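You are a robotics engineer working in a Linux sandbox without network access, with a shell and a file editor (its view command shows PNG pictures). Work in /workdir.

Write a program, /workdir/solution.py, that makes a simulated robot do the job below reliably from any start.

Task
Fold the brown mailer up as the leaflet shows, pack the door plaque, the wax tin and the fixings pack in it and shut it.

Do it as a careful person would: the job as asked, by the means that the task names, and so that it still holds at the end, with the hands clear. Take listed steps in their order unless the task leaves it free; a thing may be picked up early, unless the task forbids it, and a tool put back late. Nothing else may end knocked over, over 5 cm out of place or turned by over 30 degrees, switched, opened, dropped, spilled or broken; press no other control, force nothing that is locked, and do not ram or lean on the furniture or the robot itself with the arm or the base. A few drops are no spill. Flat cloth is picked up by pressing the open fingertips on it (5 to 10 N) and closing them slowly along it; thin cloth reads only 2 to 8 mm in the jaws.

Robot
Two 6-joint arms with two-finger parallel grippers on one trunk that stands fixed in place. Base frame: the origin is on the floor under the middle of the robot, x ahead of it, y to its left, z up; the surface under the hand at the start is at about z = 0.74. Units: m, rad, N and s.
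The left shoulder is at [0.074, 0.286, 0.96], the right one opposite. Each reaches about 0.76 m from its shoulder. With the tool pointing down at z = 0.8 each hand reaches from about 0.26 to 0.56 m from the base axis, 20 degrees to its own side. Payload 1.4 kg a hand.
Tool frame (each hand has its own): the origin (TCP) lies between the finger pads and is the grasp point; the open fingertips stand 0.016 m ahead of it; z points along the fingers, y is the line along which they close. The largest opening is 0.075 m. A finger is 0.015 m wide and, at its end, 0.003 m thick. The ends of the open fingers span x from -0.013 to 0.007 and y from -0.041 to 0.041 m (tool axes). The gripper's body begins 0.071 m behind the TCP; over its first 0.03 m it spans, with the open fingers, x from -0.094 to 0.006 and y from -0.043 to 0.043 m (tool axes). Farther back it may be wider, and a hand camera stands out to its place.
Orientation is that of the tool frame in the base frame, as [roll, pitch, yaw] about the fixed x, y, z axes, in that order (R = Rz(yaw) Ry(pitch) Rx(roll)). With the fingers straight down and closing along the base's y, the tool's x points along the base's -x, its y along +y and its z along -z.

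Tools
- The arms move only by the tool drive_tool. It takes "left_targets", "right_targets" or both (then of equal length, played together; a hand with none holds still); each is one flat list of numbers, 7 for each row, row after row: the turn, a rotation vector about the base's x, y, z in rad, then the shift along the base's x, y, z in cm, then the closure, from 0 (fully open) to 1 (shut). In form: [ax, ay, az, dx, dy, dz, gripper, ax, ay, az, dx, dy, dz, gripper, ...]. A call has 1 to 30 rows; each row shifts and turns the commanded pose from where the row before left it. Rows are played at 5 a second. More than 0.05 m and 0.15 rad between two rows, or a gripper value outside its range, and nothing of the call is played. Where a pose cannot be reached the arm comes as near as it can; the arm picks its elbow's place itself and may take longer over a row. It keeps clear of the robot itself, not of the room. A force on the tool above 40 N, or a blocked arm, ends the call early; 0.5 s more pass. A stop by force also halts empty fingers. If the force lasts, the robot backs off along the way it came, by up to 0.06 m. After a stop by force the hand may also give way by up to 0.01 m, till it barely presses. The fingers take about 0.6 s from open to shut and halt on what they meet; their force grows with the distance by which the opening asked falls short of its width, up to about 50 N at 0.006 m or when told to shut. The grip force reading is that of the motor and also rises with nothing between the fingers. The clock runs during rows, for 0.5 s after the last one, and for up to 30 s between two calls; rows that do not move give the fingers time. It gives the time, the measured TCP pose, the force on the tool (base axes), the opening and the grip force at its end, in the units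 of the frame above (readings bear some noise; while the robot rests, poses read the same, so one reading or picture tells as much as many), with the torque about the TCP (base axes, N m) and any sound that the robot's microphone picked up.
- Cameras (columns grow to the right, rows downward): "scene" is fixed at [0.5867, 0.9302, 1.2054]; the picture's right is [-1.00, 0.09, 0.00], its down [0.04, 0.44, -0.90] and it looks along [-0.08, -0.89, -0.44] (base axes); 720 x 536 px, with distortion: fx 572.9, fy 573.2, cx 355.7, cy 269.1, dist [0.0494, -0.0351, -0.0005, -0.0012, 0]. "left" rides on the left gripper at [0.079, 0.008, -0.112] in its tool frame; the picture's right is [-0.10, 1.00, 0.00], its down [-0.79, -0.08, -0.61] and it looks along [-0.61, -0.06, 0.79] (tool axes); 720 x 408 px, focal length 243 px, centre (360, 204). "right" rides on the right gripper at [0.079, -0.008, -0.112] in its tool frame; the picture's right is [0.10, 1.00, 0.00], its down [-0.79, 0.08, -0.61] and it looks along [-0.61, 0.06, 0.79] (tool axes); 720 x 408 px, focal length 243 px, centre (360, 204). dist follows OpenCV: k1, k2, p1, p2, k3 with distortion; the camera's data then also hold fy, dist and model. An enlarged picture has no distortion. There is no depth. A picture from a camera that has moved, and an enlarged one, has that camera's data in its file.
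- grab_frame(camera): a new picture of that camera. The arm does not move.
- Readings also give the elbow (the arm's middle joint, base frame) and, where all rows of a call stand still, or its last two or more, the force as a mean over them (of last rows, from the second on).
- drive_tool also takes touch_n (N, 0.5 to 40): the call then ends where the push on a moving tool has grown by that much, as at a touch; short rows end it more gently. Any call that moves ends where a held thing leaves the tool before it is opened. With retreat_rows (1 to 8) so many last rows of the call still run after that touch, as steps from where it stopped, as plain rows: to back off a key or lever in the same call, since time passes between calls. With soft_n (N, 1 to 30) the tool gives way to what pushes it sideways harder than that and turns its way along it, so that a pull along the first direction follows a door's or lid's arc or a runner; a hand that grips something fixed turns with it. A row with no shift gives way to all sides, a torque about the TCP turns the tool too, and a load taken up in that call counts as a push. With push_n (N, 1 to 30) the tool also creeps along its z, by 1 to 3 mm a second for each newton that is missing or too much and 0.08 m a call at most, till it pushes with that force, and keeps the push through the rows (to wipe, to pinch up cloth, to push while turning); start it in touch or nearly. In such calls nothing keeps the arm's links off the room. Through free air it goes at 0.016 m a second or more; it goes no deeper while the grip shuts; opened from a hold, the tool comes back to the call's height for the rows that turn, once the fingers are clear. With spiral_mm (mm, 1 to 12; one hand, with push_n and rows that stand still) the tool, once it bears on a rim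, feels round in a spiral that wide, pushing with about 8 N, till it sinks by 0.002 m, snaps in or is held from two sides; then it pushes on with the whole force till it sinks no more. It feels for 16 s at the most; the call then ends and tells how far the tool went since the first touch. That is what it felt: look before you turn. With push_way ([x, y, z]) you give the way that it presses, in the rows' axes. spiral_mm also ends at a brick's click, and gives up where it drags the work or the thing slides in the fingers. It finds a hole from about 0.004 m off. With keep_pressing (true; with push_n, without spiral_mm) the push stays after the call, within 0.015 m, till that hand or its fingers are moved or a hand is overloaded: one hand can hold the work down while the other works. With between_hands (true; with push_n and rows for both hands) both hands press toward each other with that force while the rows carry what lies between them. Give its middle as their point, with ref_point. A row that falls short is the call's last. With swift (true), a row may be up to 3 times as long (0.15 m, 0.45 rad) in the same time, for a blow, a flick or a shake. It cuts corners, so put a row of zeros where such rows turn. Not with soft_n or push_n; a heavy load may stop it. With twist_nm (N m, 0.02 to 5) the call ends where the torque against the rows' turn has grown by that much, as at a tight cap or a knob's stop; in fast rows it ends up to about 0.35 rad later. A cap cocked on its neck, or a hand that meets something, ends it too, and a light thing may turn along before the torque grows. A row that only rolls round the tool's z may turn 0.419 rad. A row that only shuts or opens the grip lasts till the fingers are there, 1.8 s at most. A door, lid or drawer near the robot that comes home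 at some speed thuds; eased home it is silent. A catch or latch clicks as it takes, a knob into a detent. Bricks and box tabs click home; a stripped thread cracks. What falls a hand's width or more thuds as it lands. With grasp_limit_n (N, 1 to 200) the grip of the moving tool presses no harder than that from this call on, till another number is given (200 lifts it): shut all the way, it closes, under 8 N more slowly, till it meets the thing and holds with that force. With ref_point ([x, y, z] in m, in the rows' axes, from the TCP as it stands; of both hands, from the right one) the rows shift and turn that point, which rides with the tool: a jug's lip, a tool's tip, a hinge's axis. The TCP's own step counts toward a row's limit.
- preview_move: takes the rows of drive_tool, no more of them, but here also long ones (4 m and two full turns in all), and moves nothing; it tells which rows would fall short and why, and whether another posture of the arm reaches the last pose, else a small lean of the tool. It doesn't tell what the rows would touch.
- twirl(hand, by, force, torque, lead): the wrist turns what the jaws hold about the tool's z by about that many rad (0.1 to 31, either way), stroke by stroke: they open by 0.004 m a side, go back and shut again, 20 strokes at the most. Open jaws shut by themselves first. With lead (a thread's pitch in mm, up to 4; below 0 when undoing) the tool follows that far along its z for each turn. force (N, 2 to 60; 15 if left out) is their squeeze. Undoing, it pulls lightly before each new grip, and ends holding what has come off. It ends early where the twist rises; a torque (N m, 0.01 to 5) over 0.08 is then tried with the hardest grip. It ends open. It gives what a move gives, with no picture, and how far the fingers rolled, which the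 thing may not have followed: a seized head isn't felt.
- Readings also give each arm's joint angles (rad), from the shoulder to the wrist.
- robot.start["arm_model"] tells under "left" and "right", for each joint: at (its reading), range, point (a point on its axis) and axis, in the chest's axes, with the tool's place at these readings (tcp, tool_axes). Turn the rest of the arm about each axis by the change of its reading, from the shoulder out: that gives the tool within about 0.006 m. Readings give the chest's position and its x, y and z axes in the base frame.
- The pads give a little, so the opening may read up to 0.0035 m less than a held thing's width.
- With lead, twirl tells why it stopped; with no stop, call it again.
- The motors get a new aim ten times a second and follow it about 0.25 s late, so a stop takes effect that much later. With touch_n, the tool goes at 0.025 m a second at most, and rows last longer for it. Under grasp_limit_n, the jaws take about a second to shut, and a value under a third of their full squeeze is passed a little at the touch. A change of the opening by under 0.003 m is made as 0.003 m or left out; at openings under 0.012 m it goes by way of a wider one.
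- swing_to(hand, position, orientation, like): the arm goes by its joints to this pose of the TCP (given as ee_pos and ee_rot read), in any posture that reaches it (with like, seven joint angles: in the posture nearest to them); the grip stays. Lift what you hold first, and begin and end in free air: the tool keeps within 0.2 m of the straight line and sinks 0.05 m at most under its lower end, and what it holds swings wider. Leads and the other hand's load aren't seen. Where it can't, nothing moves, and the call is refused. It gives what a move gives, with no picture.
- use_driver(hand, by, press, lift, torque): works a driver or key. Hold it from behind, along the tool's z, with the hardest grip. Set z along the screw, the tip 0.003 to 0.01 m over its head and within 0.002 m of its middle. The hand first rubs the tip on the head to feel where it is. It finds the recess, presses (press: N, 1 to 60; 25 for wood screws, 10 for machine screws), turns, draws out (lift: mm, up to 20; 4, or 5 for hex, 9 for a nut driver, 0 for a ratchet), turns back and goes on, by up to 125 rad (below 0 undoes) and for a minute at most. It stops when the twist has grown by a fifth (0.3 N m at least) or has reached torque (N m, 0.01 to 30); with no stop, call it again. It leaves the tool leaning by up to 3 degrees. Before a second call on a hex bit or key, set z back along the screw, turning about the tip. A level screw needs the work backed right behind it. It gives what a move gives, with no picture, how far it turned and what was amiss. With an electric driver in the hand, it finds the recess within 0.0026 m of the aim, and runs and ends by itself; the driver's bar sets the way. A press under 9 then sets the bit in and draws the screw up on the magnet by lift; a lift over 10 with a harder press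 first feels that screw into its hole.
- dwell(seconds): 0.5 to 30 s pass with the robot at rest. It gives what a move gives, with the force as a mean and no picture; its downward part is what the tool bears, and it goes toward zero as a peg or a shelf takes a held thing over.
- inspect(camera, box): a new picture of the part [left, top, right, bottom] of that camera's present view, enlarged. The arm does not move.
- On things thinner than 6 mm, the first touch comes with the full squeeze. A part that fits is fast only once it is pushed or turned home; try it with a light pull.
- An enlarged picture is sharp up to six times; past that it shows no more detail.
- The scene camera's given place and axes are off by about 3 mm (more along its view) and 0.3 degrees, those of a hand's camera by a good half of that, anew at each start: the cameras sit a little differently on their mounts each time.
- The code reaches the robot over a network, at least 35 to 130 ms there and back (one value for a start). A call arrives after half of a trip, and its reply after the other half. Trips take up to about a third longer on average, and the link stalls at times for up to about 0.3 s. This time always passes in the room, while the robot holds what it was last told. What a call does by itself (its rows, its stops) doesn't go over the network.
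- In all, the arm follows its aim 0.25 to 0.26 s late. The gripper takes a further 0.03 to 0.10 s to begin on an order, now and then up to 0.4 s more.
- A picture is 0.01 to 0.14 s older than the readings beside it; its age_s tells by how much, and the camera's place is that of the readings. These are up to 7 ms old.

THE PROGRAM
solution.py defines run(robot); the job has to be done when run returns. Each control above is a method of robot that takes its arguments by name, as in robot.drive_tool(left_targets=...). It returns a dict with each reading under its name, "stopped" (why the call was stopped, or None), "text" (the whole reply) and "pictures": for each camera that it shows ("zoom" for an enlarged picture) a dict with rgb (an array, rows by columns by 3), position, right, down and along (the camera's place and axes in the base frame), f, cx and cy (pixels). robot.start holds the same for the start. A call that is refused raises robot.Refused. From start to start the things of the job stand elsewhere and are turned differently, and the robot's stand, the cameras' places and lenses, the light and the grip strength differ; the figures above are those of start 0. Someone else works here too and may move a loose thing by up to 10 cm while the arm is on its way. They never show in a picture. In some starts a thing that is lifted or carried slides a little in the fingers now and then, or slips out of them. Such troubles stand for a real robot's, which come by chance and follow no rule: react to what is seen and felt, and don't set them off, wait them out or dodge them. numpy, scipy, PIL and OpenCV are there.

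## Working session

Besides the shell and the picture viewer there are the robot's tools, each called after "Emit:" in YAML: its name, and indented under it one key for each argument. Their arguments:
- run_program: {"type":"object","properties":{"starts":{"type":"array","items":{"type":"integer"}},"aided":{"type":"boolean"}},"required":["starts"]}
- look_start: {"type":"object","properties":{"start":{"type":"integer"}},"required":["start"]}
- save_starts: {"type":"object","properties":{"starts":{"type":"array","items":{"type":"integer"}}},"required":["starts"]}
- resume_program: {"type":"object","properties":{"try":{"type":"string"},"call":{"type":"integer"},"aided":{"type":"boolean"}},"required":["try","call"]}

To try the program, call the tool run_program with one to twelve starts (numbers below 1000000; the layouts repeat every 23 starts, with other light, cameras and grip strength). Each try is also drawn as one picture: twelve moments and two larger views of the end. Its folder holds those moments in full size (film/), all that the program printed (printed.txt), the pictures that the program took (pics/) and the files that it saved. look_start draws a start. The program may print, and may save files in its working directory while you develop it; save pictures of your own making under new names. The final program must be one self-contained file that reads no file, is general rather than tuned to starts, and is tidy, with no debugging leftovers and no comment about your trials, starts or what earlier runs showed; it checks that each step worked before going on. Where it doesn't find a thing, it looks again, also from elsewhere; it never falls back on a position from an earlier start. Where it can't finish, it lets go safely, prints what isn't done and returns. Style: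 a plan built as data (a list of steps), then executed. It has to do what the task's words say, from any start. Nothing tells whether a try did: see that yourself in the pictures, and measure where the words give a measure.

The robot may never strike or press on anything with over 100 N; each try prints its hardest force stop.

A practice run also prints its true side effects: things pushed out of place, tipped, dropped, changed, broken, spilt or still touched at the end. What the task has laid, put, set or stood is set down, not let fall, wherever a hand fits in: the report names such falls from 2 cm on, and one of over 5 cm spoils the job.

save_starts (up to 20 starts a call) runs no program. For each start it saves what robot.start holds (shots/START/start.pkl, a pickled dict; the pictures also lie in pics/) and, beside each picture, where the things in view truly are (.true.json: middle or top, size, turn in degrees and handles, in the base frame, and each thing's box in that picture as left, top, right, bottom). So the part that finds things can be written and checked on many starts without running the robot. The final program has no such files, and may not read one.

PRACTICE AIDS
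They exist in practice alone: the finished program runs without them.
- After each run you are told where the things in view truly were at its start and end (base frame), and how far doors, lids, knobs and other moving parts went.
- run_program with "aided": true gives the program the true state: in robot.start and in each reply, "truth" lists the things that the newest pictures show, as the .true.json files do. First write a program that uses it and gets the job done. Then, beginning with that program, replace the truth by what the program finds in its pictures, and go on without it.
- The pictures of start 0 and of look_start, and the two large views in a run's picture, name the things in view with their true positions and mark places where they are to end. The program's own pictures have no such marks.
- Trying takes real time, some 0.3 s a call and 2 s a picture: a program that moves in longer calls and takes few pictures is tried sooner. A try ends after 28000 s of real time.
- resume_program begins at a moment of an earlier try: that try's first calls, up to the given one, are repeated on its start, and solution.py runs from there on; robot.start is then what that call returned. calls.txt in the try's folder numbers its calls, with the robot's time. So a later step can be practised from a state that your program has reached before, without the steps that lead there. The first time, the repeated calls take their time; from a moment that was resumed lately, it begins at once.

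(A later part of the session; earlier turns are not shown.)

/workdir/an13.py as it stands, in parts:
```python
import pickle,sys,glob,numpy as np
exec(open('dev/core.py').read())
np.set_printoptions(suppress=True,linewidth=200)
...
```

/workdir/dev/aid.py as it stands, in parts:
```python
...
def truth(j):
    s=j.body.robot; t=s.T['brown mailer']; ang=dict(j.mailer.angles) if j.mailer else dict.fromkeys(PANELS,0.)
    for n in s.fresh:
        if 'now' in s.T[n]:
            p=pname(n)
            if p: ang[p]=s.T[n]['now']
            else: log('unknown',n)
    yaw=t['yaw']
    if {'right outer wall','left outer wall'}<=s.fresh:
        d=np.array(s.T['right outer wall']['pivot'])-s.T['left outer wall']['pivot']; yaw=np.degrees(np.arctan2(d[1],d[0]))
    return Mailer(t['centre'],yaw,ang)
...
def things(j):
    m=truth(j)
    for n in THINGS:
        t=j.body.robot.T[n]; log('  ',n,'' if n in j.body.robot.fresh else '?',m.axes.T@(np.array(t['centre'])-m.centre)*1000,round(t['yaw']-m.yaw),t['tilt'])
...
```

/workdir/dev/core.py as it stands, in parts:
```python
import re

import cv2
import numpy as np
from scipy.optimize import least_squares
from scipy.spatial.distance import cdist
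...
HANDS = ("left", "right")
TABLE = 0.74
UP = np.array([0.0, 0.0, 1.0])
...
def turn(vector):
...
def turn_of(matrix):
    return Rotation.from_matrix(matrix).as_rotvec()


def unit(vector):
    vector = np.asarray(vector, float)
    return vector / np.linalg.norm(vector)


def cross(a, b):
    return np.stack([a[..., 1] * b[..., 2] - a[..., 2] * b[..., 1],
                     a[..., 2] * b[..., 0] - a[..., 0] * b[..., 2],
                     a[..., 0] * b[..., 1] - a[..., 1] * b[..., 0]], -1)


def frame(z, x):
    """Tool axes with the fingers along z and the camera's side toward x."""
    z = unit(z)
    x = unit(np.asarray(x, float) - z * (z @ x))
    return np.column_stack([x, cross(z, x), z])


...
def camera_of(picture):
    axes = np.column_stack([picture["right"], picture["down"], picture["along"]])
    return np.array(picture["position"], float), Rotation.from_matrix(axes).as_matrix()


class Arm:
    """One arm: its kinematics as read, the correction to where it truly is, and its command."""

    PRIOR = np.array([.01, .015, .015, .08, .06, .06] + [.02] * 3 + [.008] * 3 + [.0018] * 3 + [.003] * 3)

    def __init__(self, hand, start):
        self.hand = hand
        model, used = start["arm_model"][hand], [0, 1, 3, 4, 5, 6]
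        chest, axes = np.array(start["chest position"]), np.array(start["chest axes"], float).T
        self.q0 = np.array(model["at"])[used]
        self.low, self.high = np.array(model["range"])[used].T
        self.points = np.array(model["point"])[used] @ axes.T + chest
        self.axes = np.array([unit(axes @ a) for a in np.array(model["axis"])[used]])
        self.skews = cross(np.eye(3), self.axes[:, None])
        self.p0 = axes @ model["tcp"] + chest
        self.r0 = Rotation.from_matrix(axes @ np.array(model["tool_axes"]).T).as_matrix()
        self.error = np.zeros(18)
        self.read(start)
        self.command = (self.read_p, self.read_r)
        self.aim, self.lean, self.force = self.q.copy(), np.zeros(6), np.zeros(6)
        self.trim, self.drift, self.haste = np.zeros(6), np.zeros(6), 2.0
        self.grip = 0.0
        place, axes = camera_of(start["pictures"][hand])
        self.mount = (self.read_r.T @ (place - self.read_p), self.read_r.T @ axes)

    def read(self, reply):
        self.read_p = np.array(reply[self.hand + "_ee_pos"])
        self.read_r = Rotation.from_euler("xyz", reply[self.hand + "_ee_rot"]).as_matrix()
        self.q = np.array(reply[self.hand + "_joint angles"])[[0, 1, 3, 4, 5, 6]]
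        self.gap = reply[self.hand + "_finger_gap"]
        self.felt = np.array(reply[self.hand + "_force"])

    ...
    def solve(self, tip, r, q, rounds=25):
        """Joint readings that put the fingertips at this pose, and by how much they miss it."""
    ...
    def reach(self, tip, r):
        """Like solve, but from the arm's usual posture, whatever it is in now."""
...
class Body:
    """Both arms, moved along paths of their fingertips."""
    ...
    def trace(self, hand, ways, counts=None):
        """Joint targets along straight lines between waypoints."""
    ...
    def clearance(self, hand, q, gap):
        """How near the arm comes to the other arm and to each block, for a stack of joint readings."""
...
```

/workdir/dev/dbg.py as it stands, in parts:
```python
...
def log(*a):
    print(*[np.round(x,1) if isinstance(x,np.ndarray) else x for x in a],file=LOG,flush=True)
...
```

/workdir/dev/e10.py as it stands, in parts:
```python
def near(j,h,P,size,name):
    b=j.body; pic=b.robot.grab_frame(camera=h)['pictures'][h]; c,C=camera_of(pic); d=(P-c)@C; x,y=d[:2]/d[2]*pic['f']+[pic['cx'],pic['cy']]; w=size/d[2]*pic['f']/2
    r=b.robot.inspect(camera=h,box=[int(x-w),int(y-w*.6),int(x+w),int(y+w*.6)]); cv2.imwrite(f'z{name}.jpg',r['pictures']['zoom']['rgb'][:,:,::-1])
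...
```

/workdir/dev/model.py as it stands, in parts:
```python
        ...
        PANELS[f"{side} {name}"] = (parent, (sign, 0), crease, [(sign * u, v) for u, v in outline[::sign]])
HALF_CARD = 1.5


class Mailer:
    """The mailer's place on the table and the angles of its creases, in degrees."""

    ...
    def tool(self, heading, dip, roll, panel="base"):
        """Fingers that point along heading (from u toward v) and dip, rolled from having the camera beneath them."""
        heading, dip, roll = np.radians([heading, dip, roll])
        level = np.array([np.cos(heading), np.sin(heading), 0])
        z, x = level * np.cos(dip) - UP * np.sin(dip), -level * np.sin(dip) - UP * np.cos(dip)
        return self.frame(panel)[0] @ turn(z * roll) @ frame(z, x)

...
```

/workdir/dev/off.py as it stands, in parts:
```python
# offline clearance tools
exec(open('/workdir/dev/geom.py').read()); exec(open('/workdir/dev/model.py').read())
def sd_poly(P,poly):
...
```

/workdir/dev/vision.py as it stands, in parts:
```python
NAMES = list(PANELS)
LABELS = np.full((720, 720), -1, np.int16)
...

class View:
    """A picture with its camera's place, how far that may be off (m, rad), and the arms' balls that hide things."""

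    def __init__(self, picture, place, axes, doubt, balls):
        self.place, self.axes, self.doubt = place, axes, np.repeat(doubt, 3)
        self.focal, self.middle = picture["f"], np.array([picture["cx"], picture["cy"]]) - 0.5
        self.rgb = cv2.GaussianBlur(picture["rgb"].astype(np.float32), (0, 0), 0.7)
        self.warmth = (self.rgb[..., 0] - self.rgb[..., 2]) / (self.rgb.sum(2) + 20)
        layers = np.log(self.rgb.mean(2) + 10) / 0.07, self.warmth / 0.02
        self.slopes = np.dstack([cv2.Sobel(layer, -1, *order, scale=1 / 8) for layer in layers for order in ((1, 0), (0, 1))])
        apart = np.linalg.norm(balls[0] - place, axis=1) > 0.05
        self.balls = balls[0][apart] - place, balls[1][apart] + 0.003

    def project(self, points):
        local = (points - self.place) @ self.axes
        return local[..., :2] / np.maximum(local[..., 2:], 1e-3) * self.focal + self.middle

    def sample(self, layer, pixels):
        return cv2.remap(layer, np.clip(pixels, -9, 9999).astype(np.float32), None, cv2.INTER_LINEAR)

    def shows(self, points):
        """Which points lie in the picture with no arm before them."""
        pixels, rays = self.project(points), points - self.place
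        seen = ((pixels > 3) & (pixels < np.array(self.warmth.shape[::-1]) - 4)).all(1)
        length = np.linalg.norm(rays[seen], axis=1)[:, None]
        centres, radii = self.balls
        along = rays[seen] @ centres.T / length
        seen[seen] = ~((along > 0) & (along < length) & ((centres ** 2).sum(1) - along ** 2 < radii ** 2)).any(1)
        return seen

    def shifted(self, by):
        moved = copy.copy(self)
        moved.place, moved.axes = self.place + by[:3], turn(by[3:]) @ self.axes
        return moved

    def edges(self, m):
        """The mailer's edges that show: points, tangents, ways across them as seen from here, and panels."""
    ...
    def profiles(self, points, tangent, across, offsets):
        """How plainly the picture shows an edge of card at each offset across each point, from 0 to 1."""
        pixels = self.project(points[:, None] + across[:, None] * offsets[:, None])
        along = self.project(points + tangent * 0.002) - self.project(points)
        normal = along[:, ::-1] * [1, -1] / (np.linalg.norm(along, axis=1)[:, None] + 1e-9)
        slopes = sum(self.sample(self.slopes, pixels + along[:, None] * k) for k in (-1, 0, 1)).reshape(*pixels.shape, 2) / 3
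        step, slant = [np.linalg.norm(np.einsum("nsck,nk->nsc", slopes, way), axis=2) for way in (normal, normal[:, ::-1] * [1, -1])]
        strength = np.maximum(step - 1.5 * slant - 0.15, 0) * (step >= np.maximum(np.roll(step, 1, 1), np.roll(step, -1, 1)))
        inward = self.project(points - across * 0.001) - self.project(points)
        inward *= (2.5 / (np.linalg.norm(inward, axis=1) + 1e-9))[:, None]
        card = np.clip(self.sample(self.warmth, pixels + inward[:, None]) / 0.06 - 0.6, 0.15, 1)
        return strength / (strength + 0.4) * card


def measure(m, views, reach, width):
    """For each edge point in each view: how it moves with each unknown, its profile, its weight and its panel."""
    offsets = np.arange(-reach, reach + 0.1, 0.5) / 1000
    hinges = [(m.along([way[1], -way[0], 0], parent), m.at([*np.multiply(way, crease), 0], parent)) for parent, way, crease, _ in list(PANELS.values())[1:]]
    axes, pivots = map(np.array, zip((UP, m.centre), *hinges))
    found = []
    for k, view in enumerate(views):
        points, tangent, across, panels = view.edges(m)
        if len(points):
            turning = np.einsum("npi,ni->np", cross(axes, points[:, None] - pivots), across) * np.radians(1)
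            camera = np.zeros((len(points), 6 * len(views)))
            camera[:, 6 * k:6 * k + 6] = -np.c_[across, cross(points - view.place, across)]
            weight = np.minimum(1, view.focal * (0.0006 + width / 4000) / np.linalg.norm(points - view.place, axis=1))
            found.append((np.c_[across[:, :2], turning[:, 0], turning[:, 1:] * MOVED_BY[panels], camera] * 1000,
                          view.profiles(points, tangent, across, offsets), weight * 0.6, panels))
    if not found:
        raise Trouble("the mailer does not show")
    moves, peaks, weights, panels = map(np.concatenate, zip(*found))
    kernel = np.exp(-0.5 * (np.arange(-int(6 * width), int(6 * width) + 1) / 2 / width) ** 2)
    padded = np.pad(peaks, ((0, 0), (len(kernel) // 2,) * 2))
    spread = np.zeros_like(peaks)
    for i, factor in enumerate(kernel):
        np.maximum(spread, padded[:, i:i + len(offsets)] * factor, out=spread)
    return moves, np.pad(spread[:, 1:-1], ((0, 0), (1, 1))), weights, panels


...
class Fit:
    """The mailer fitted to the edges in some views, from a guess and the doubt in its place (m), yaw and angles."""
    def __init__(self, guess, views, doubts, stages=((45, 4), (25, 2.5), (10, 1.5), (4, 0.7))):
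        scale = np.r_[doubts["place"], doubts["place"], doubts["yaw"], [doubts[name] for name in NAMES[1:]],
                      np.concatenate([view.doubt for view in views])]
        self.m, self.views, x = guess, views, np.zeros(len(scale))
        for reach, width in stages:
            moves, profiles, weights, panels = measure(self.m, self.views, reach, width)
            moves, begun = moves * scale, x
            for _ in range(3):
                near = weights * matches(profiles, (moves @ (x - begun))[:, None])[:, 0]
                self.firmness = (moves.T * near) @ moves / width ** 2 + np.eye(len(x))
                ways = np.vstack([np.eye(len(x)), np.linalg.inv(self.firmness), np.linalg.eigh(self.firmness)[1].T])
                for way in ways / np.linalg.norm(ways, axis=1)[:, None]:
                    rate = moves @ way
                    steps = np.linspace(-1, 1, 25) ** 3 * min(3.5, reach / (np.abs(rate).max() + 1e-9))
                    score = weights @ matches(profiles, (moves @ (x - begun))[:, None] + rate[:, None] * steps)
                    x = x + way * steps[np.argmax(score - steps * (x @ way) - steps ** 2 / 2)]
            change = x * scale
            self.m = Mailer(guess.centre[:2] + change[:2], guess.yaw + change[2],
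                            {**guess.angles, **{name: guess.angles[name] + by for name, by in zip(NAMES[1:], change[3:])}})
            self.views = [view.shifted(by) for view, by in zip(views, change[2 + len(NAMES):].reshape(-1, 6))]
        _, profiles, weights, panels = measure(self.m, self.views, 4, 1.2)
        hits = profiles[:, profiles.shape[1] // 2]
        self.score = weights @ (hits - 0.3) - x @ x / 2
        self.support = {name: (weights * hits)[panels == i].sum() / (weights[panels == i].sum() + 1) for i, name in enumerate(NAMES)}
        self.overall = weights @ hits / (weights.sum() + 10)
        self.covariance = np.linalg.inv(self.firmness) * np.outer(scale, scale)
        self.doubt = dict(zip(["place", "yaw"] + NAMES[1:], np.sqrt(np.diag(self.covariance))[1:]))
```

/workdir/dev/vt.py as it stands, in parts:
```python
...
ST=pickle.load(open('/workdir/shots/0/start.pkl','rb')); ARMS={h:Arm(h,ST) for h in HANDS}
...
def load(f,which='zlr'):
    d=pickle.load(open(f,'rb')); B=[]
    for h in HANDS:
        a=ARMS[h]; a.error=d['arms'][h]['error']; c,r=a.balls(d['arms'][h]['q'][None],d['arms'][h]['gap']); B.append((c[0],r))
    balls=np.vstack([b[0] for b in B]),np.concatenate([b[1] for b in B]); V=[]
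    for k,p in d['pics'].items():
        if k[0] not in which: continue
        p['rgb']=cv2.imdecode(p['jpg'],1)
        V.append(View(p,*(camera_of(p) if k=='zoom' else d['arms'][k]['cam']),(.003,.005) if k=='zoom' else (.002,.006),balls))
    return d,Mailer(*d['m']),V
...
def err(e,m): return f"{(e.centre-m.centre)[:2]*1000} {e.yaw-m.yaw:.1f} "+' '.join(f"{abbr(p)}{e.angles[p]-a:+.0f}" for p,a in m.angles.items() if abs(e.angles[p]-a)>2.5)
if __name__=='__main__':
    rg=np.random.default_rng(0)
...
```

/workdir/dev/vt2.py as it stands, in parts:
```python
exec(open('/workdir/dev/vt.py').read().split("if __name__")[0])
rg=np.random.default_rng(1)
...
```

```bash
cd /workdir && python3 - <<'P'
s=open('dev/vision.py').read()
old=s[s.index('        self.rgb = cv2.GaussianBlur'):s.index('    def project(self, points):')]
new='''        apart = np.linalg.norm(balls[0] - place, axis=1) > 0.05
        self.balls = balls[0][apart] - place, balls[1][apart] + 0.003
        logs = np.log(cv2.GaussianBlur(picture["rgb"].astype(np.float32), (0, 0), 0.7) + 8)
        self.size = np.array(logs.shape[1::-1])
        colour = np.dstack([logs[..., 0] - logs[..., 1], logs[..., 2] - logs[..., 1], logs.mean(2)])
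        self.red, self.blue, light = cv2.split(colour - self.table_colour(colour))
        self.warmth = self.red - self.blue
        self.slopes = np.dstack([cv2.Sobel(layer, -1, *order, scale=1 / 8)
                                 for layer in (light / 0.07, self.warmth / 0.06) for order in ((1, 0), (0, 1))])

    def table_colour(self, colour):
        """The colour of the bare table, by which the camera's cast is taken out."""
        points = table_grid((0.26, 0.68), (-0.6, 0.8), 0.015, TABLE).reshape(-1, 3)
        points, white = points[self.shows(points)], np.zeros(3, np.float32)
        if len(points) > 30:
            found = self.sample(colour, self.project(points)[None])[0]
            found = found[(found[:, 2] > np.percentile(found[:, 2], 75) - 0.6) & (np.abs(found[:, 0] - found[:, 1]) < 0.27)]
            for _ in range(3 if len(found) > 12 else 0):
                white = np.median(found[np.argsort(np.linalg.norm(found[:, :2] - white[:2], axis=1))[:len(found) // 2]], 0)
        return white

'''
s=s.replace(old,new)
s=s.replace("np.array(self.warmth.shape[::-1]) - 4","self.size - 4")
s=s.replace("pixels + inward[:, None]) / 0.06 - 0.6, 0.15, 1)","pixels + inward[:, None]) / 0.17 - 0.6, 0.15, 1)")
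s=s.replace('''class View:''','''def table_grid(xs, ys, pitch, z):
    x, y = np.meshgrid(np.arange(*xs, pitch), np.arange(*ys, pitch))
    return np.dstack([x, y, np.full_like(x, z)])


class View:''')
s=s.replace('''        self.covariance = np.linalg.inv(self.firmness) * np.outer(scale, scale)
        self.doubt = dict(zip(["place", "yaw"] + NAMES[1:], np.sqrt(np.diag(self.covariance))[1:]))
''','''        self.sight = [((weights * hits)[seen == k].sum(), weights[seen == k].sum()) for k in range(len(views))]
        self.given, self.x, self.scale = views, x, scale

    def cameras(self, chosen):
        """Where the edges alone put these views' cameras, and the covariance of that."""
        own = 2 + len(NAMES) + (6 * np.array(chosen)[:, None] + np.arange(6)).ravel()
        firmness = np.linalg.inv(np.linalg.inv((self.firmness - np.eye(len(self.x))) / 5 + np.eye(len(self.x)))[np.ix_(own, own)])
        covariance = np.linalg.inv(firmness - 0.9 * np.eye(len(own)))
        shifts = (self.x[own] + 0.18 * covariance @ self.x[own]) * self.scale[own]
        return [self.given[k].shifted(by) for k, by in zip(chosen, shifts.reshape(-1, 6))], covariance * np.outer(self.scale[own], self.scale[own])


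def find_blank(views):
    """The flat blank's place and yaw, by matching its shape against the card's colour on the table."""
    pitch, grid = 0.005, table_grid((-0.2, 1.0), (-0.5, 0.9), 0.005, TABLE + 0.003)
    card = sum(view.shows(grid.reshape(-1, 3)).reshape(grid.shape[:2]) * np.clip(view.sample(view.warmth, view.project(grid)) / 0.1 - 2.8, -1, 1)
               for view in views).astype(np.float32)
    shape = cv2.resize((LABELS >= 0).astype(np.float32), (144, 144), interpolation=cv2.INTER_AREA)
    shape = 2 * shape - cv2.dilate(shape, np.ones((9, 9)))
    found = []
    for yaw in range(-180, 180, 3):
        turned = cv2.warpAffine(shape, cv2.getRotationMatrix2D((71.5, 71.5), -yaw, 1), (144, 144))
        _, score, _, (column, row) = cv2.minMaxLoc(cv2.matchTemplate(card, turned, cv2.TM_CCORR))
        found.append((score, *grid[row, column, :2] + 71.5 * pitch, yaw))
    _, x, y, yaw = max(found)
    return Mailer((x, y), yaw)


def find_thing(view, name, near, within, tops):
    """A thing's score, middle and heading, by matching its outline against its colour round a place."""
    length, width = THINGS[name][:2]
    hue = {"door plaque": (view.red + 0.5 * view.blue - 0.06) / 0.07, "wax tin": (-view.blue - 2 * view.red - 0.12) / 0.15,
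           "fixings pack": (-view.warmth - 0.2) / 0.2}[name]
    pixels = np.dstack(np.meshgrid(*(np.arange(1.5, size, 4) for size in view.size)))
    rays = np.dstack([(pixels - view.middle) / view.focal, np.ones(pixels.shape[:2])]) @ view.axes.T
    shown = cv2.resize(view.shows(view.place + rays.reshape(-1, 3)).reshape(pixels.shape[:2]).astype(np.float32), tuple(view.size.tolist()))
    layer = (2 * np.clip(hue, 0, 1) - 1) * shown
    if length > width:
        part = np.linspace(-0.42, 0.42, 8)
        rim = np.vstack([np.c_[part * length, np.full(8, width / 2)], np.c_[np.full(4, length / 2), part[1::2] * width * 0.9]])
        out = np.repeat([[0.0, 1.0], [1.0, 0.0]], [8, 4], 0)
        rim, out, depth = np.vstack([rim, -rim]), np.vstack([out, -out]), THICK
    else:
        out = np.c_[np.cos(np.arange(24) * np.pi / 12), np.sin(np.arange(24) * np.pi / 12)]
        rim, depth = out * (width / 2 - 0.003), 0
    flat = np.vstack([rim * 0.55, rim - out * 0.001, rim - out * 0.002, rim + out * 0.001, rim + out * 0.003, rim + out * 0.006])
    weights, out = np.repeat([2, 1, 1, -1, -1.5, -1.5], 24) / 192, np.vstack([out * 0] + [out] * 5)

    def scores(poses):
        spin = np.exp(1j * poses[:, 2:3])
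        place, way = (flat @ [1, 1j]) * spin + (poses[:, :2] @ [1, 1j])[:, None], (out @ [1, 1j]) * spin
        facing = (np.conj(way) * (view.place[:2] @ [1, 1j] - place)).real > 0
        return view.sample(layer, view.project(np.dstack([place.real, place.imag, poses[:, 3:] - depth * facing]))) @ weights

    best = (0, None)
    steps = np.stack(np.meshgrid(*[[-2, -1, 0, 1, 2]] * 3, 0), -1).reshape(-1, 4) * [0.003, 0.003, 0.09 * (length > width), 0]
    for top in tops:
        grid = table_grid(*np.add.outer(near[:2], [-within, within]), 0.006, top)
        places = grid[cv2.blur(view.sample(layer, view.project(grid)), (3, 3)) > -0.1][:, :2]
        turns = np.arange(0, 3.1, 0.26 if length > width else 4)
        if len(places):
            tries = [np.c_[places, np.full((len(places), 2), [way, top])] for way in turns]
            pose = np.vstack(tries)[np.argmax(np.concatenate([scores(poses) for poses in tries]))]
            for size in (1, 0.5, 0.25, 0.12):
                found = scores(pose + steps * size) - 1e-4 * np.abs(steps).sum(1)
                pose = pose + steps[np.argmax(found)] * size
            best = max(best, (found.max(), pose), key=lambda item: item[0])
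    score, pose = best
    return (score, pose[[0, 1, 3]] - UP * THICK / 2, pose[2]) if score else (0, None, None)


class Eyes:
    """The three cameras. Every fit of the mailer also tells how far they, and so the arms, are from where they read."""

    PRIOR = np.r_[Arm.PRIOR, Arm.PRIOR, [0.0035] * 3, [0.005] * 3]
    PARTS = {"left": slice(0, 18), "right": slice(18, 36), "scene": slice(36, 42)}

    def __init__(self, body):
        self.body, self.scene = body, body.robot.start["pictures"]["scene"]
        self.error, self.covariance, self.sightings = np.zeros(42), np.diag(self.PRIOR ** 2), []

    def camera(self, name, q, error):
        error = error[self.PARTS[name]]
        if name in HANDS:
            return self.body.arms[name].camera(q, error)
        place, axes = camera_of(self.scene)
        return place + error[:3], turn(error[3:]) @ axes

    def offset(self, view, error):
        place, axes = self.camera(view.name, view.q, error)
        return np.r_[place - view.place, turn_of(axes @ view.axes.T)]

    def view(self, name, around=None):
        """A new picture; that of the scene is enlarged round the given points."""
        robot, arms = self.body.robot, self.body.arms
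        if name in HANDS:
            picture = robot.grab_frame(camera=name)["pictures"][name]
        else:
            size = np.array(self.scene["rgb"].shape[1::-1])
            box = np.r_[0, 0, size]
            if around is not None:
                place, axes = camera_of(self.scene)
                local = (around - place) @ axes
                pixels = local[:, :2] / local[:, 2:] * self.scene["f"] + [self.scene["cx"], self.scene["cy"]]
                box = np.r_[np.clip(pixels.min(0) - 25, 0, size - 60), np.clip(pixels.max(0) + 25, 60, size)]
            picture = robot.inspect(camera="scene", box=box.astype(int).tolist())["pictures"]["zoom"]
        balls = [arm.balls(arm.q[None], arm.gap) for arm in arms.values()]
        q = arms[name].q if name in HANDS else None
        view = View(picture, *self.camera(name, q, self.error), np.hstack([c for c, _ in balls])[0], np.concatenate([r for _, r in balls]))
        view.name, view.q, view.loaded = name, q, name in HANDS and arms[name].busy
        view.change = np.zeros((6, 42))
        for i in range(42)[self.PARTS[name]]:
            view.change[:, i] = self.offset(view, self.error + np.eye(42)[i] * 1e-4) / 1e-4
        joints = view.change[:, self.PARTS[name]][:, :6] * (name in HANDS)
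        view.noise = joints @ joints.T * (0.012 if view.loaded else 0.0025) ** 2 + np.diag(np.repeat([0.0004, 0.0006], 3) ** 2)
        view.doubt = np.sqrt(np.diag(view.change @ self.covariance @ view.change.T + view.noise)) * 1.3
        return view

    def learn(self, fit):
        """Take the fit's clear views as a sighting, and bring all sightings into agreement."""
        chosen = [k for k, (view, (hit, total)) in enumerate(zip(fit.given, fit.sight)) if not view.loaded and hit > 0.55 * total + 4]
        if len(chosen) < 2 and self.sightings or not chosen:
            return False
        views, covariance = fit.cameras(chosen)
        whiten = np.linalg.cholesky(np.linalg.inv(covariance + block_diag(*[view.noise for view in views]))).T
        self.sightings.append(([SimpleNamespace(name=v.name, q=v.q, place=v.place, axes=v.axes) for v in views], whiten, whiten @ np.vstack([v.change for v in views])))
        for attempt in range(4):
            firmness, pull = np.diag(self.PRIOR ** -2), self.error / self.PRIOR ** 2
            for k, (views, whiten, change) in enumerate(self.sightings):
                miss = whiten @ np.concatenate([self.offset(view, self.error) for view in views])
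                weight = 1 if attempt == 0 and k == len(self.sightings) - 1 else 1 / (1 + (miss @ miss / 40) ** 2)
                firmness, pull = firmness + weight * change.T @ change, pull + weight * change.T @ miss
            self.covariance = np.linalg.inv(firmness)
            self.error = self.error - self.covariance @ pull
        for hand in HANDS:
            self.body.arms[hand].error = self.error[self.PARTS[hand]]
        return True
''')
s=s.replace('''    """A picture with its camera's place, how far that may be off (m, rad), and the arms' balls that hide things."""

    def __init__(self, picture, place, axes, doubt, balls):
        self.place, self.axes, self.doubt = place, axes, np.repeat(doubt, 3)''','''    """A picture with its camera's place and the arms' balls, which hide things in it."""

    def __init__(self, picture, place, axes, centres, radii):
        self.place, self.axes = place, axes''')
s=s.replace('''        apart = np.linalg.norm(balls[0] - place, axis=1) > 0.05
        self.balls = balls[0][apart] - place, balls[1][apart] + 0.003''','''        apart = np.linalg.norm(centres - place, axis=1) > 0.05
        self.balls = centres[apart] - place, radii[apart] + 0.003''')
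s=s.replace("weight * 0.6, panels))","weight * 0.6, panels, np.full(len(points), k)))").replace("moves, peaks, weights, panels = map","moves, peaks, weights, panels, seen = map").replace("(1, 1))), weights, panels\n","(1, 1))), weights, panels, seen\n")
s=s.replace("moves, profiles, weights, panels = measure","moves, profiles, weights, _, _ = measure").replace("_, profiles, weights, panels = measure","_, profiles, weights, panels, seen = measure").replace("its weight and its panel.","its weight, panel and view.")
open('dev/vision.py','w').write(s)
s=open('dev/core.py').read()
s=s.replace("import re\n","import copy\nimport re\nfrom types import SimpleNamespace\n").replace("from scipy.optimize import least_squares","from scipy.linalg import block_diag").replace("[.02] * 3 + [.008] * 3","[.01] * 3 + [.008] * 3")
open('dev/core.py','w').write(s)
s=open('dev/model.py').read()
s=s.replace("HALF_CARD = 1.5\n",'''HALF_CARD = 1.5
BOARD, THICK = TABLE + 0.017, 0.016
# Length and width of each thing, its place along the mailer and the hand's sideways lean there.
THINGS = {"door plaque": (0.100, 0.050, -57, 12), "wax tin": (0.050, 0.050, 4, 4), "fixings pack": (0.065, 0.042, 62, -8)}
''')
open('dev/model.py','w').write(s)
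s=open('dev/vt.py').read()
s=s.replace("V.append(View(p,*(camera_of(p) if k=='zoom' else d['arms'][k]['cam']),(.003,.005) if k=='zoom' else (.002,.006),balls))","V.append(View(p,*(camera_of(p) if k=='zoom' else d['arms'][k]['cam']),*balls)); V[-1].doubt=np.repeat((.003,.005) if k=='zoom' else (.002,.006),3); V[-1].rgb=p['rgb']; V[-1].name=k")
open('dev/vt.py','w').write(s)
P
cat > dev/vt3.py <<'E'
exec(open('/workdir/dev/vt.py').read().split("if __name__")[0])
import json
def TJ(i,cam):
    J=json.load(open(f'/workdir/shots/{i}/pics/000_{cam}.true.json')); J=J if isinstance(J,list) else J.get('things',J.get('truth')); return {t['name']:t for t in J}
FLAT={**dict.fromkeys(NAMES,.01),'place':.01,'yaw':3}
for i in range(23):
    st=pickle.load(open(f'/workdir/shots/{i}/start.pkl','rb')); A={h:Arm(h,st) for h in HANDS}; B=[a.balls(a.q[None],a.gap) for a in A.values()]; balls=np.hstack([c for c,_ in B])[0],np.concatenate([r for _,r in B])
    p=dict(st['pictures']['scene']); K=np.array([[p['f'],0,p['cx']-.5],[0,p['f'],p['cy']-.5],[0,0,1]]); p['rgb']=cv2.undistort(p['rgb'],K,p['dist'])
    v=View(p,*camera_of(p),*balls); v.doubt=np.repeat([.004,.006],3); T=TJ(i,'scene'); t=T['brown mailer']; m=Mailer(t['centre'],t['yaw'])
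    t0=time.time(); g=find_blank([v]); F=Fit(g,[v],FLAT); out=f"{i} {err(g,m)} > {err(F.m,m)} {F.overall:.2f} {time.time()-t0:.1f}s |"
    for h in HANDS:
        w=View(st['pictures'][h],*A[h].camera(),*balls); w.doubt=np.repeat([.02,.08],3)
        G=Fit(F.m,[F.views[0],w],FLAT,stages=((70,14),(60,8),(45,4),(25,2.5),(10,1.5),(4,.7))); out+=f" {h[0]} {G.sight[1][0]:.0f}/{G.sight[1][1]:.0f} {np.degrees(np.linalg.norm(turn_of(G.views[1].axes@w.axes.T))):.1f}"
    for n in THINGS:
        s,c,a=find_thing(w,n,np.array([.4,-.15]),.35,[BOARD+THICK]); out+=f" | {s:.2f}"+(f" {np.linalg.norm(c-T[n]['centre'])*1000:.0f} {(np.degrees(a)-T[n]['yaw']+90)%180-90:.0f}" if s and n in T else '')
    print(out)
E
OMP_NUM_THREADS=1 python3 dev/vt3.py
```

```text
0 [-1.5  0.5] -1.0  > [0.  2.2] -0.1  0.66 0.5s | l 66/99 2.7 r 47/74 2.3 | 0.54 12 -2 | 0.93 7 -13 | 0.71 9 0
1 [-0.5  0.5] 1.0  > [ 0.4 -0.1] 0.4  0.66 0.4s | l 67/96 2.6 r 4/39 2.6 | 0.31 62 0 | 0.83 53 79 | 0.57 62 -8
2 [-3.5  4.5] 0.0  > [-1.1 -2. ] 0.3  0.54 0.4s | l 47/82 5.3 r 47/72 3.5 | 0.76 17 1 | 0.88 19 -75 | 0.65 22 -1
3 [ -3.5 -11.5] 0.0  > [-1.2  1.2] 0.0  0.49 0.5s | l 53/96 3.9 r 45/86 6.0 | 0.51 11 6 | 0.84 8 -4 | 0.64 17 6
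4 [-5.5 -0.5] 0.0  > [-6.3 -0.9] -0.4  0.67 0.5s | l 64/98 3.7 r 41/60 2.7 | 0.56 21 -0 | 0.83 8 2 | 0.62 4 3
5 [-6.5 -9.5] -1.0  > [-4.  -6.1] 0.1  0.70 0.4s | l 58/102 3.3 r 63/96 2.0 | 0.45 14 11 | 0.69 4 81 | 0.66 9 2
6 [3.5 1.5] 1.0  > [ 3.  -0.2] 0.0  0.54 0.4s | l 68/99 1.2 r 49/87 5.1 | 0.56 14 -4 | 0.34 185 -85 | 0.39 256 7
7 [ 4.5 -3.5] 1.0  > [ 2.2 -0.2] -0.0  0.49 0.5s | l 59/94 2.4 r 37/62 3.6 | 0.68 12 2 | 0.73 10 -84 | 0.63 11 3
8 [-8.5  5.5] -1.0  > [-4.2  0.4] -0.1  0.71 0.4s | l 59/89 3.2 r 50/77 2.1 | 0.48 9 13 | 0.93 1 -90 | 0.81 3 2
9 [-4.5 17.5] -1.0  > [-2.3  0.4] -0.0  0.57 0.5s | l 59/106 4.1 r 50/101 5.2 | 0.55 18 -3 | 0.34 95 30 | 0.66 17 1
10 [6.5 0.5] 0.0  > [4.9 5.9] -0.1  0.72 0.4s | l 67/101 3.0 r 37/58 3.1 | 0.40 10 -49 | 0.65 18 82 | 0.66 14 -2
11 [-7.5  3.5] 2.0  > [-3.6 -0.5] 0.4  0.67 0.4s | l 69/104 5.0 r 23/29 4.0 | 0.55 45 8 | 0.85 45 85 | 0.61 59 2
12 [-8.5 15.5] -1.0  > [-4.3  6.7] 0.1  0.62 0.4s | l 65/95 4.2 r 19/26 2.1 | 0.63 19 -1 | 0.62 21 14 | 0.66 31 -2
13 [-8.5  4.5] 1.0  > [-4.2  1.7] -0.3  0.68 0.4s | l 57/92 2.4 r 44/79 3.5 | 0.46 11 -2 | 0.93 15 -88 | 0.67 16 1
14 [-5.5  0.5] 1.0  > [-3.5 -1.9] -0.2  0.68 0.4s | l 65/97 5.7 r 63/98 1.8 | 0.60 15 2 | 0.61 10 -85 | 0.48 165 53
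15 [-2.5  7.5] 0.0  > [-1.8 -1.4] -0.0  0.63 0.4s | l 63/89 3.3 r 51/87 2.9 | 0.59 19 -2 | 0.38 81 -15 | 0.76 5 -2
16 [-8.5  2.5] 0.0  > [-6.2  1.2] 0.1  0.66 0.4s | l 58/96 2.8 r 52/82 2.6 | 0.67 9 1 | 0.83 9 23 | 0.61 9 1
17 [0.5 7.5] -1.0  > [3.2 0.8] 0.3  0.69 0.4s | l 67/100 2.6 r 21/39 2.2 | 0.59 32 -1 | 0.90 23 -76 | 0.61 33 -0
18 [-6.5 11.5] -1.0  > [-3.8  3.5] -0.4  0.50 0.4s | l 50/69 2.6 r 11/15 1.0 | 0.35 25 -1 | 0.85 3 -79 | 0.66 8 -2
19 [ 3.5 -1.5] 1.0  > [ 1.6 -4.7] -0.0  0.56 0.4s | l 69/96 5.3 r 48/78 3.8 | 0.70 11 -3 | 0.90 11 80 | 0.69 7 -3
20 [-2.5 -0.5] 0.0  > [-1.2  2.4] 0.0  0.71 0.4s | l 58/96 3.6 r 55/84 3.4 | 0.65 4 -3 | 0.82 7 -21 | 0.66 13 2
21 [ 5.5 -6.5] 0.0  > [ 2. -5.] 0.2  0.61 0.4s | l 67/102 4.3 r 27/50 6.9 | 0.50 26 -1 | 0.73 15 80 | 0.50 318 -66
22 [ 1.5 -3.5] 0.0  > [ 3.9 -3.5] -0.3  0.62 0.5s | l 62/88 2.7 r 48/71 2.5 | 0.52 6 6 | 0.54 6 -16 | 0.73 8 3
```

```bash
cd /workdir && cat > dev/vt4.py <<'E'
exec(open('/workdir/dev/vt.py').read().split("if __name__")[0])
tiles=[]
for f in sorted(glob.glob('/workdir/runs/082_start*/find*'))+['/workdir/runs/082_start30/look0334.pkl','/workdir/runs/082_start36/look0312.pkl']:
    d=pickle.load(open(f,'rb'))
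    if 'find' in f:
        a=ARMS['right']; a.error=d['error']; c,r=a.balls(d['q'][None],d['gap']); p=d['pic']; p['rgb']=cv2.imdecode(p['jpg'],1); v=View(p,*d['cam'],c[0],r)
    else: v=load(f,'r')[2][0]
    out=f[18:]
    for n in THINGS:
        t0=time.time(); s,c,a=find_thing(v,n,np.array([.4,-.15]),.35,[BOARD+THICK,TABLE+THICK]); T=d['T'][n]
        out+=f" | {s:.2f}"+(f" {(c-T['centre'])*1000} {(np.degrees(a)-T['yaw']+90)%180-90:.0f}" if s else '')
    print(out,f'{time.time()-t0:.1f}s')
    tiles.append((np.clip(np.dstack([(-v.warmth-.2)/.2,(-v.blue-2*v.red-.12)/.15,(v.red+.5*v.blue-.06)/.07]),0,1)*255).astype('u1'))
cv2.imwrite('/workdir/v/a.jpg',np.vstack([np.hstack(tiles[:2]),np.hstack(tiles[2:4])]))
E
OMP_NUM_THREADS=1 python3 dev/vt4.py
```

```text
start30/find0404.pkl | 0.21 [  2.6  26.9 -17. ] 2 | 0.79 [  6.1  -1.1 -17. ] -84 | 0.85 [  9.   -1.4 -17. ] 1 0.9s
start31/find0382.pkl | 0.55 [ 15.1   2.5 -17. ] 1 | 0.95 [-0.9 -2.4  0. ] -90 | 0.82 [  3.7  -0.9 -17. ] -0 0.8s
start31/find0390.pkl | 0.73 [ 1.6 -8.8  0. ] 1 | 0.85 [ 2.1 -2.   0. ] -90 | 0.64 [ 3.7 -5.7  0. ] 0 1.0s
start30/look0334.pkl | 0.20 [  2.2  16.8 -17. ] 4 | 0.79 [  5.4  -2.2 -17. ] -84 | 0.83 [  8.2  -2.9 -17. ] 1 0.9s
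start36/look0312.pkl | 0.43 [ 3.4 -2.5  0. ] 1 | 0.82 [ 1.6 -2.5  0. ] -88 | 0.84 [  7.   2. -17.] -0 0.9s
```

View /workdir/v/a.jpg

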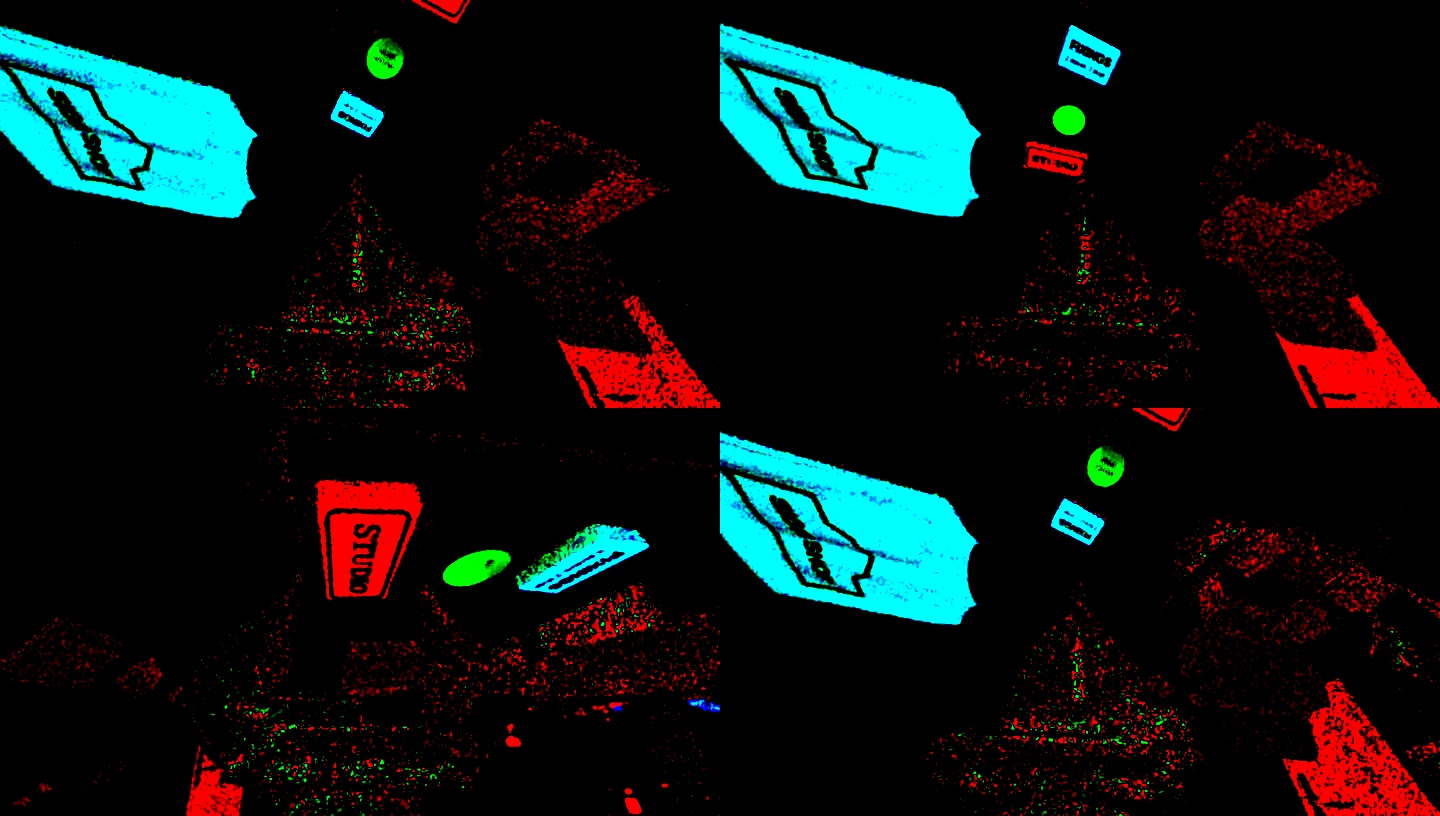

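```bash
cd /workdir
tail -3 runs/082_start23/log.txt | cut -c1-420
cat > dev/design.py <<'E'
exec(open('/workdir/dev/vt.py').read().split("if __name__")[0])
class R: start=ST
b=Body(R); m=Mailer((.405,.19),-25); rg=np.random.default_rng(0)
REC=sum([pickle.load(open(f'/workdir/runs/{r}/rec.pkl','rb')) for r in('082_start31','076_start20','077_start20','078_start20','081_start20')],[])
HOME={"left": np.array([0.30, 0.50, 0.97]), "right": np.array([0.32, -0.24, 0.97])}
for h in HANDS:
    a=b.arms[h]; out=unit((HOME[h]-a.points[0])*[1,1,0]); a.aim=a.reach(HOME[h],frame(.2*out-UP,-out))[0]
    print(h,np.round(a.low,2).tolist(),np.round(a.high,2).tolist())
def jac(f): return np.array([(f(np.eye(18)[i]*1e-4)) /1e-4 for i in range(18)]).T
for h in HANDS:
    a=b.arms[h]; Q=[r['aim'] for r in REC if r['h']==h and r['n']>130 and a.pose(r['aim'])[0][2]<.9][::3]
    W=sum((lambda J:J.T@J)(jac(lambda e:a.pose(q,e)[0]-a.pose(q)[0])) for q in Q)/len(Q); C=[]
    while len(C)<500:
        p=np.round([rg.uniform(.26,.58),rg.uniform(-.05,.45),rg.uniform(.83,.98),rg.uniform(-180,180),rg.uniform(25,90),rg.uniform(-180,180)],2); p[3:]=np.round(p[3:]/5)*5
        if abs(a.solve(p[:3],Mailer((0,0),0).tool(*p[3:]),a.aim,3)[1])>.25: continue
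        q,miss=a.reach(p[:3],Mailer((0,0),0).tool(*p[3:]))
        if miss>1e-3 or np.minimum(q-a.low,a.high-q).min()<.25 or not .9<q[2]<2.2 or b.clearance(h,q[None],0).min()<.04: continue
        c,r=a.balls(q[None],0); v=View(dict(f=243,cx=360,cy=204,rgb=np.zeros((408,720,3),'u1')),*a.camera(q),c[0],r); P,T,A,_=v.edges(m)
        if len(P)<170: continue
        M=np.c_[A,cross(P-v.place,A)]*1000; w=np.minimum(1,243*.000775/np.linalg.norm(P-v.place,axis=1))*.6*.65/.49/5
        J=jac(lambda e:np.r_[a.camera(q,e)[0]-v.place,turn_of(a.camera(q,e)[1]@v.axes.T)]); cov=np.linalg.inv((M.T*w)@M)+J[:,:6]@J[:,:6].T*.0025**2+np.diag(np.repeat([.0004,.0006],3)**2)
        C.append((p,q,J.T@np.linalg.inv(cov)@J,len(P)))
    H0=np.diag(Arm.PRIOR**-2); val=lambda S:np.sqrt(np.trace(W@np.linalg.inv(H0+sum(C[i][2] for i in S))))*1000
    for n in (4,6,8):
        S=list(range(n))
        for _ in range(3):
            for k in range(n): S[k]=min(range(len(C)),key=lambda i:val(S[:k]+[i]+S[k+1:]))
        print(h,n,round(val(S),2))
        if n==6:
            for i in sorted(S,key=lambda i:C[i][1][5]): print('  ',C[i][0].tolist(),C[i][1],C[i][3])
E
OMP_NUM_THREADS=1 python3 dev/design.py
```

```text
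left [  5.  -7.   3. -30.  15.  23.  -4.   2.   2.   3.  -6.  -3.   2.  -0.  -1.  -1.   1.   0.]
   !#50 right hand out of reach, approached as far as the arm can: row 7 (row 7: joint 3 at its end (1 is at the shoulder); short by 0.007 m and 0.07 rad) ['right hand out of reach, approached as far as the arm can'] None
TROUBLE a pose was out of reach
left [-2.58, -1.54, 0.03, -1.54, 0.03, -2.06] [3.02, 2.06, 3.05, 1.54, 3.11, 2.06]
right [-2.58, -1.54, 0.03, -1.54, 0.03, -2.06] [3.02, 2.06, 3.05, 1.54, 3.11, 2.06]
left 4 2.0
left 6 1.59
   [0.43, 0.27, 0.84, 55.0, 45.0, 175.0] [ 0.5  0.5  2.1  0.4  2.4 -1.6] 289
   [0.28, 0.42, 0.95, -15.0, 60.0, -0.0] [-0.7 -0.3  2.2  0.9  1.2 -0.9] 384
   [0.55, 0.39, 0.85, -55.0, 40.0, -50.0] [-0.4  0.9  1.1  0.9  0.7 -0.4] 171
   [0.26, 0.34, 0.88, -110.0, 60.0, 165.0] [-0.6  0.3  2.   1.2  1.3  0.8] 235
   [0.3, 0.09, 0.83, -160.0, 60.0, 165.0] [0.4 0.7 1.6 1.2 1.2 1. ] 222
   [0.46, 0.2, 0.85, 55.0, 35.0, -10.0] [0.6 0.5 1.8 0.7 2.5 1.6] 216
left 8 1.37
right 4 2.4
right 6 1.94
   [0.5, 0.12, 0.98, 50.0, 50.0, -95.0] [ 0.8  0.7  1.1  0.7  1.5 -1.7] 303
   [0.54, 0.04, 0.84, 65.0, 30.0, -65.0] [ 0.5  0.7  1.8 -0.4  1.1 -1.5] 378
   [0.4, -0.02, 0.85, 90.0, 30.0, 0.0] [ 0.4  0.4  2.1  0.   0.6 -0.9] 428
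   [0.42, -0.04, 0.87, -40.0, 30.0, -55.0] [1.  0.9 1.1 1.2 2.6 0.8] 204
   [0.33, 0.07, 0.84, 130.0, 50.0, 155.0] [0.6 0.9 1.2 1.  0.9 1. ] 278
   [0.26, 0.2, 0.9, 75.0, 30.0, 85.0] [ 1.   0.5  2.1 -0.4  1.3  1.3] 356
right 8 1.67
```

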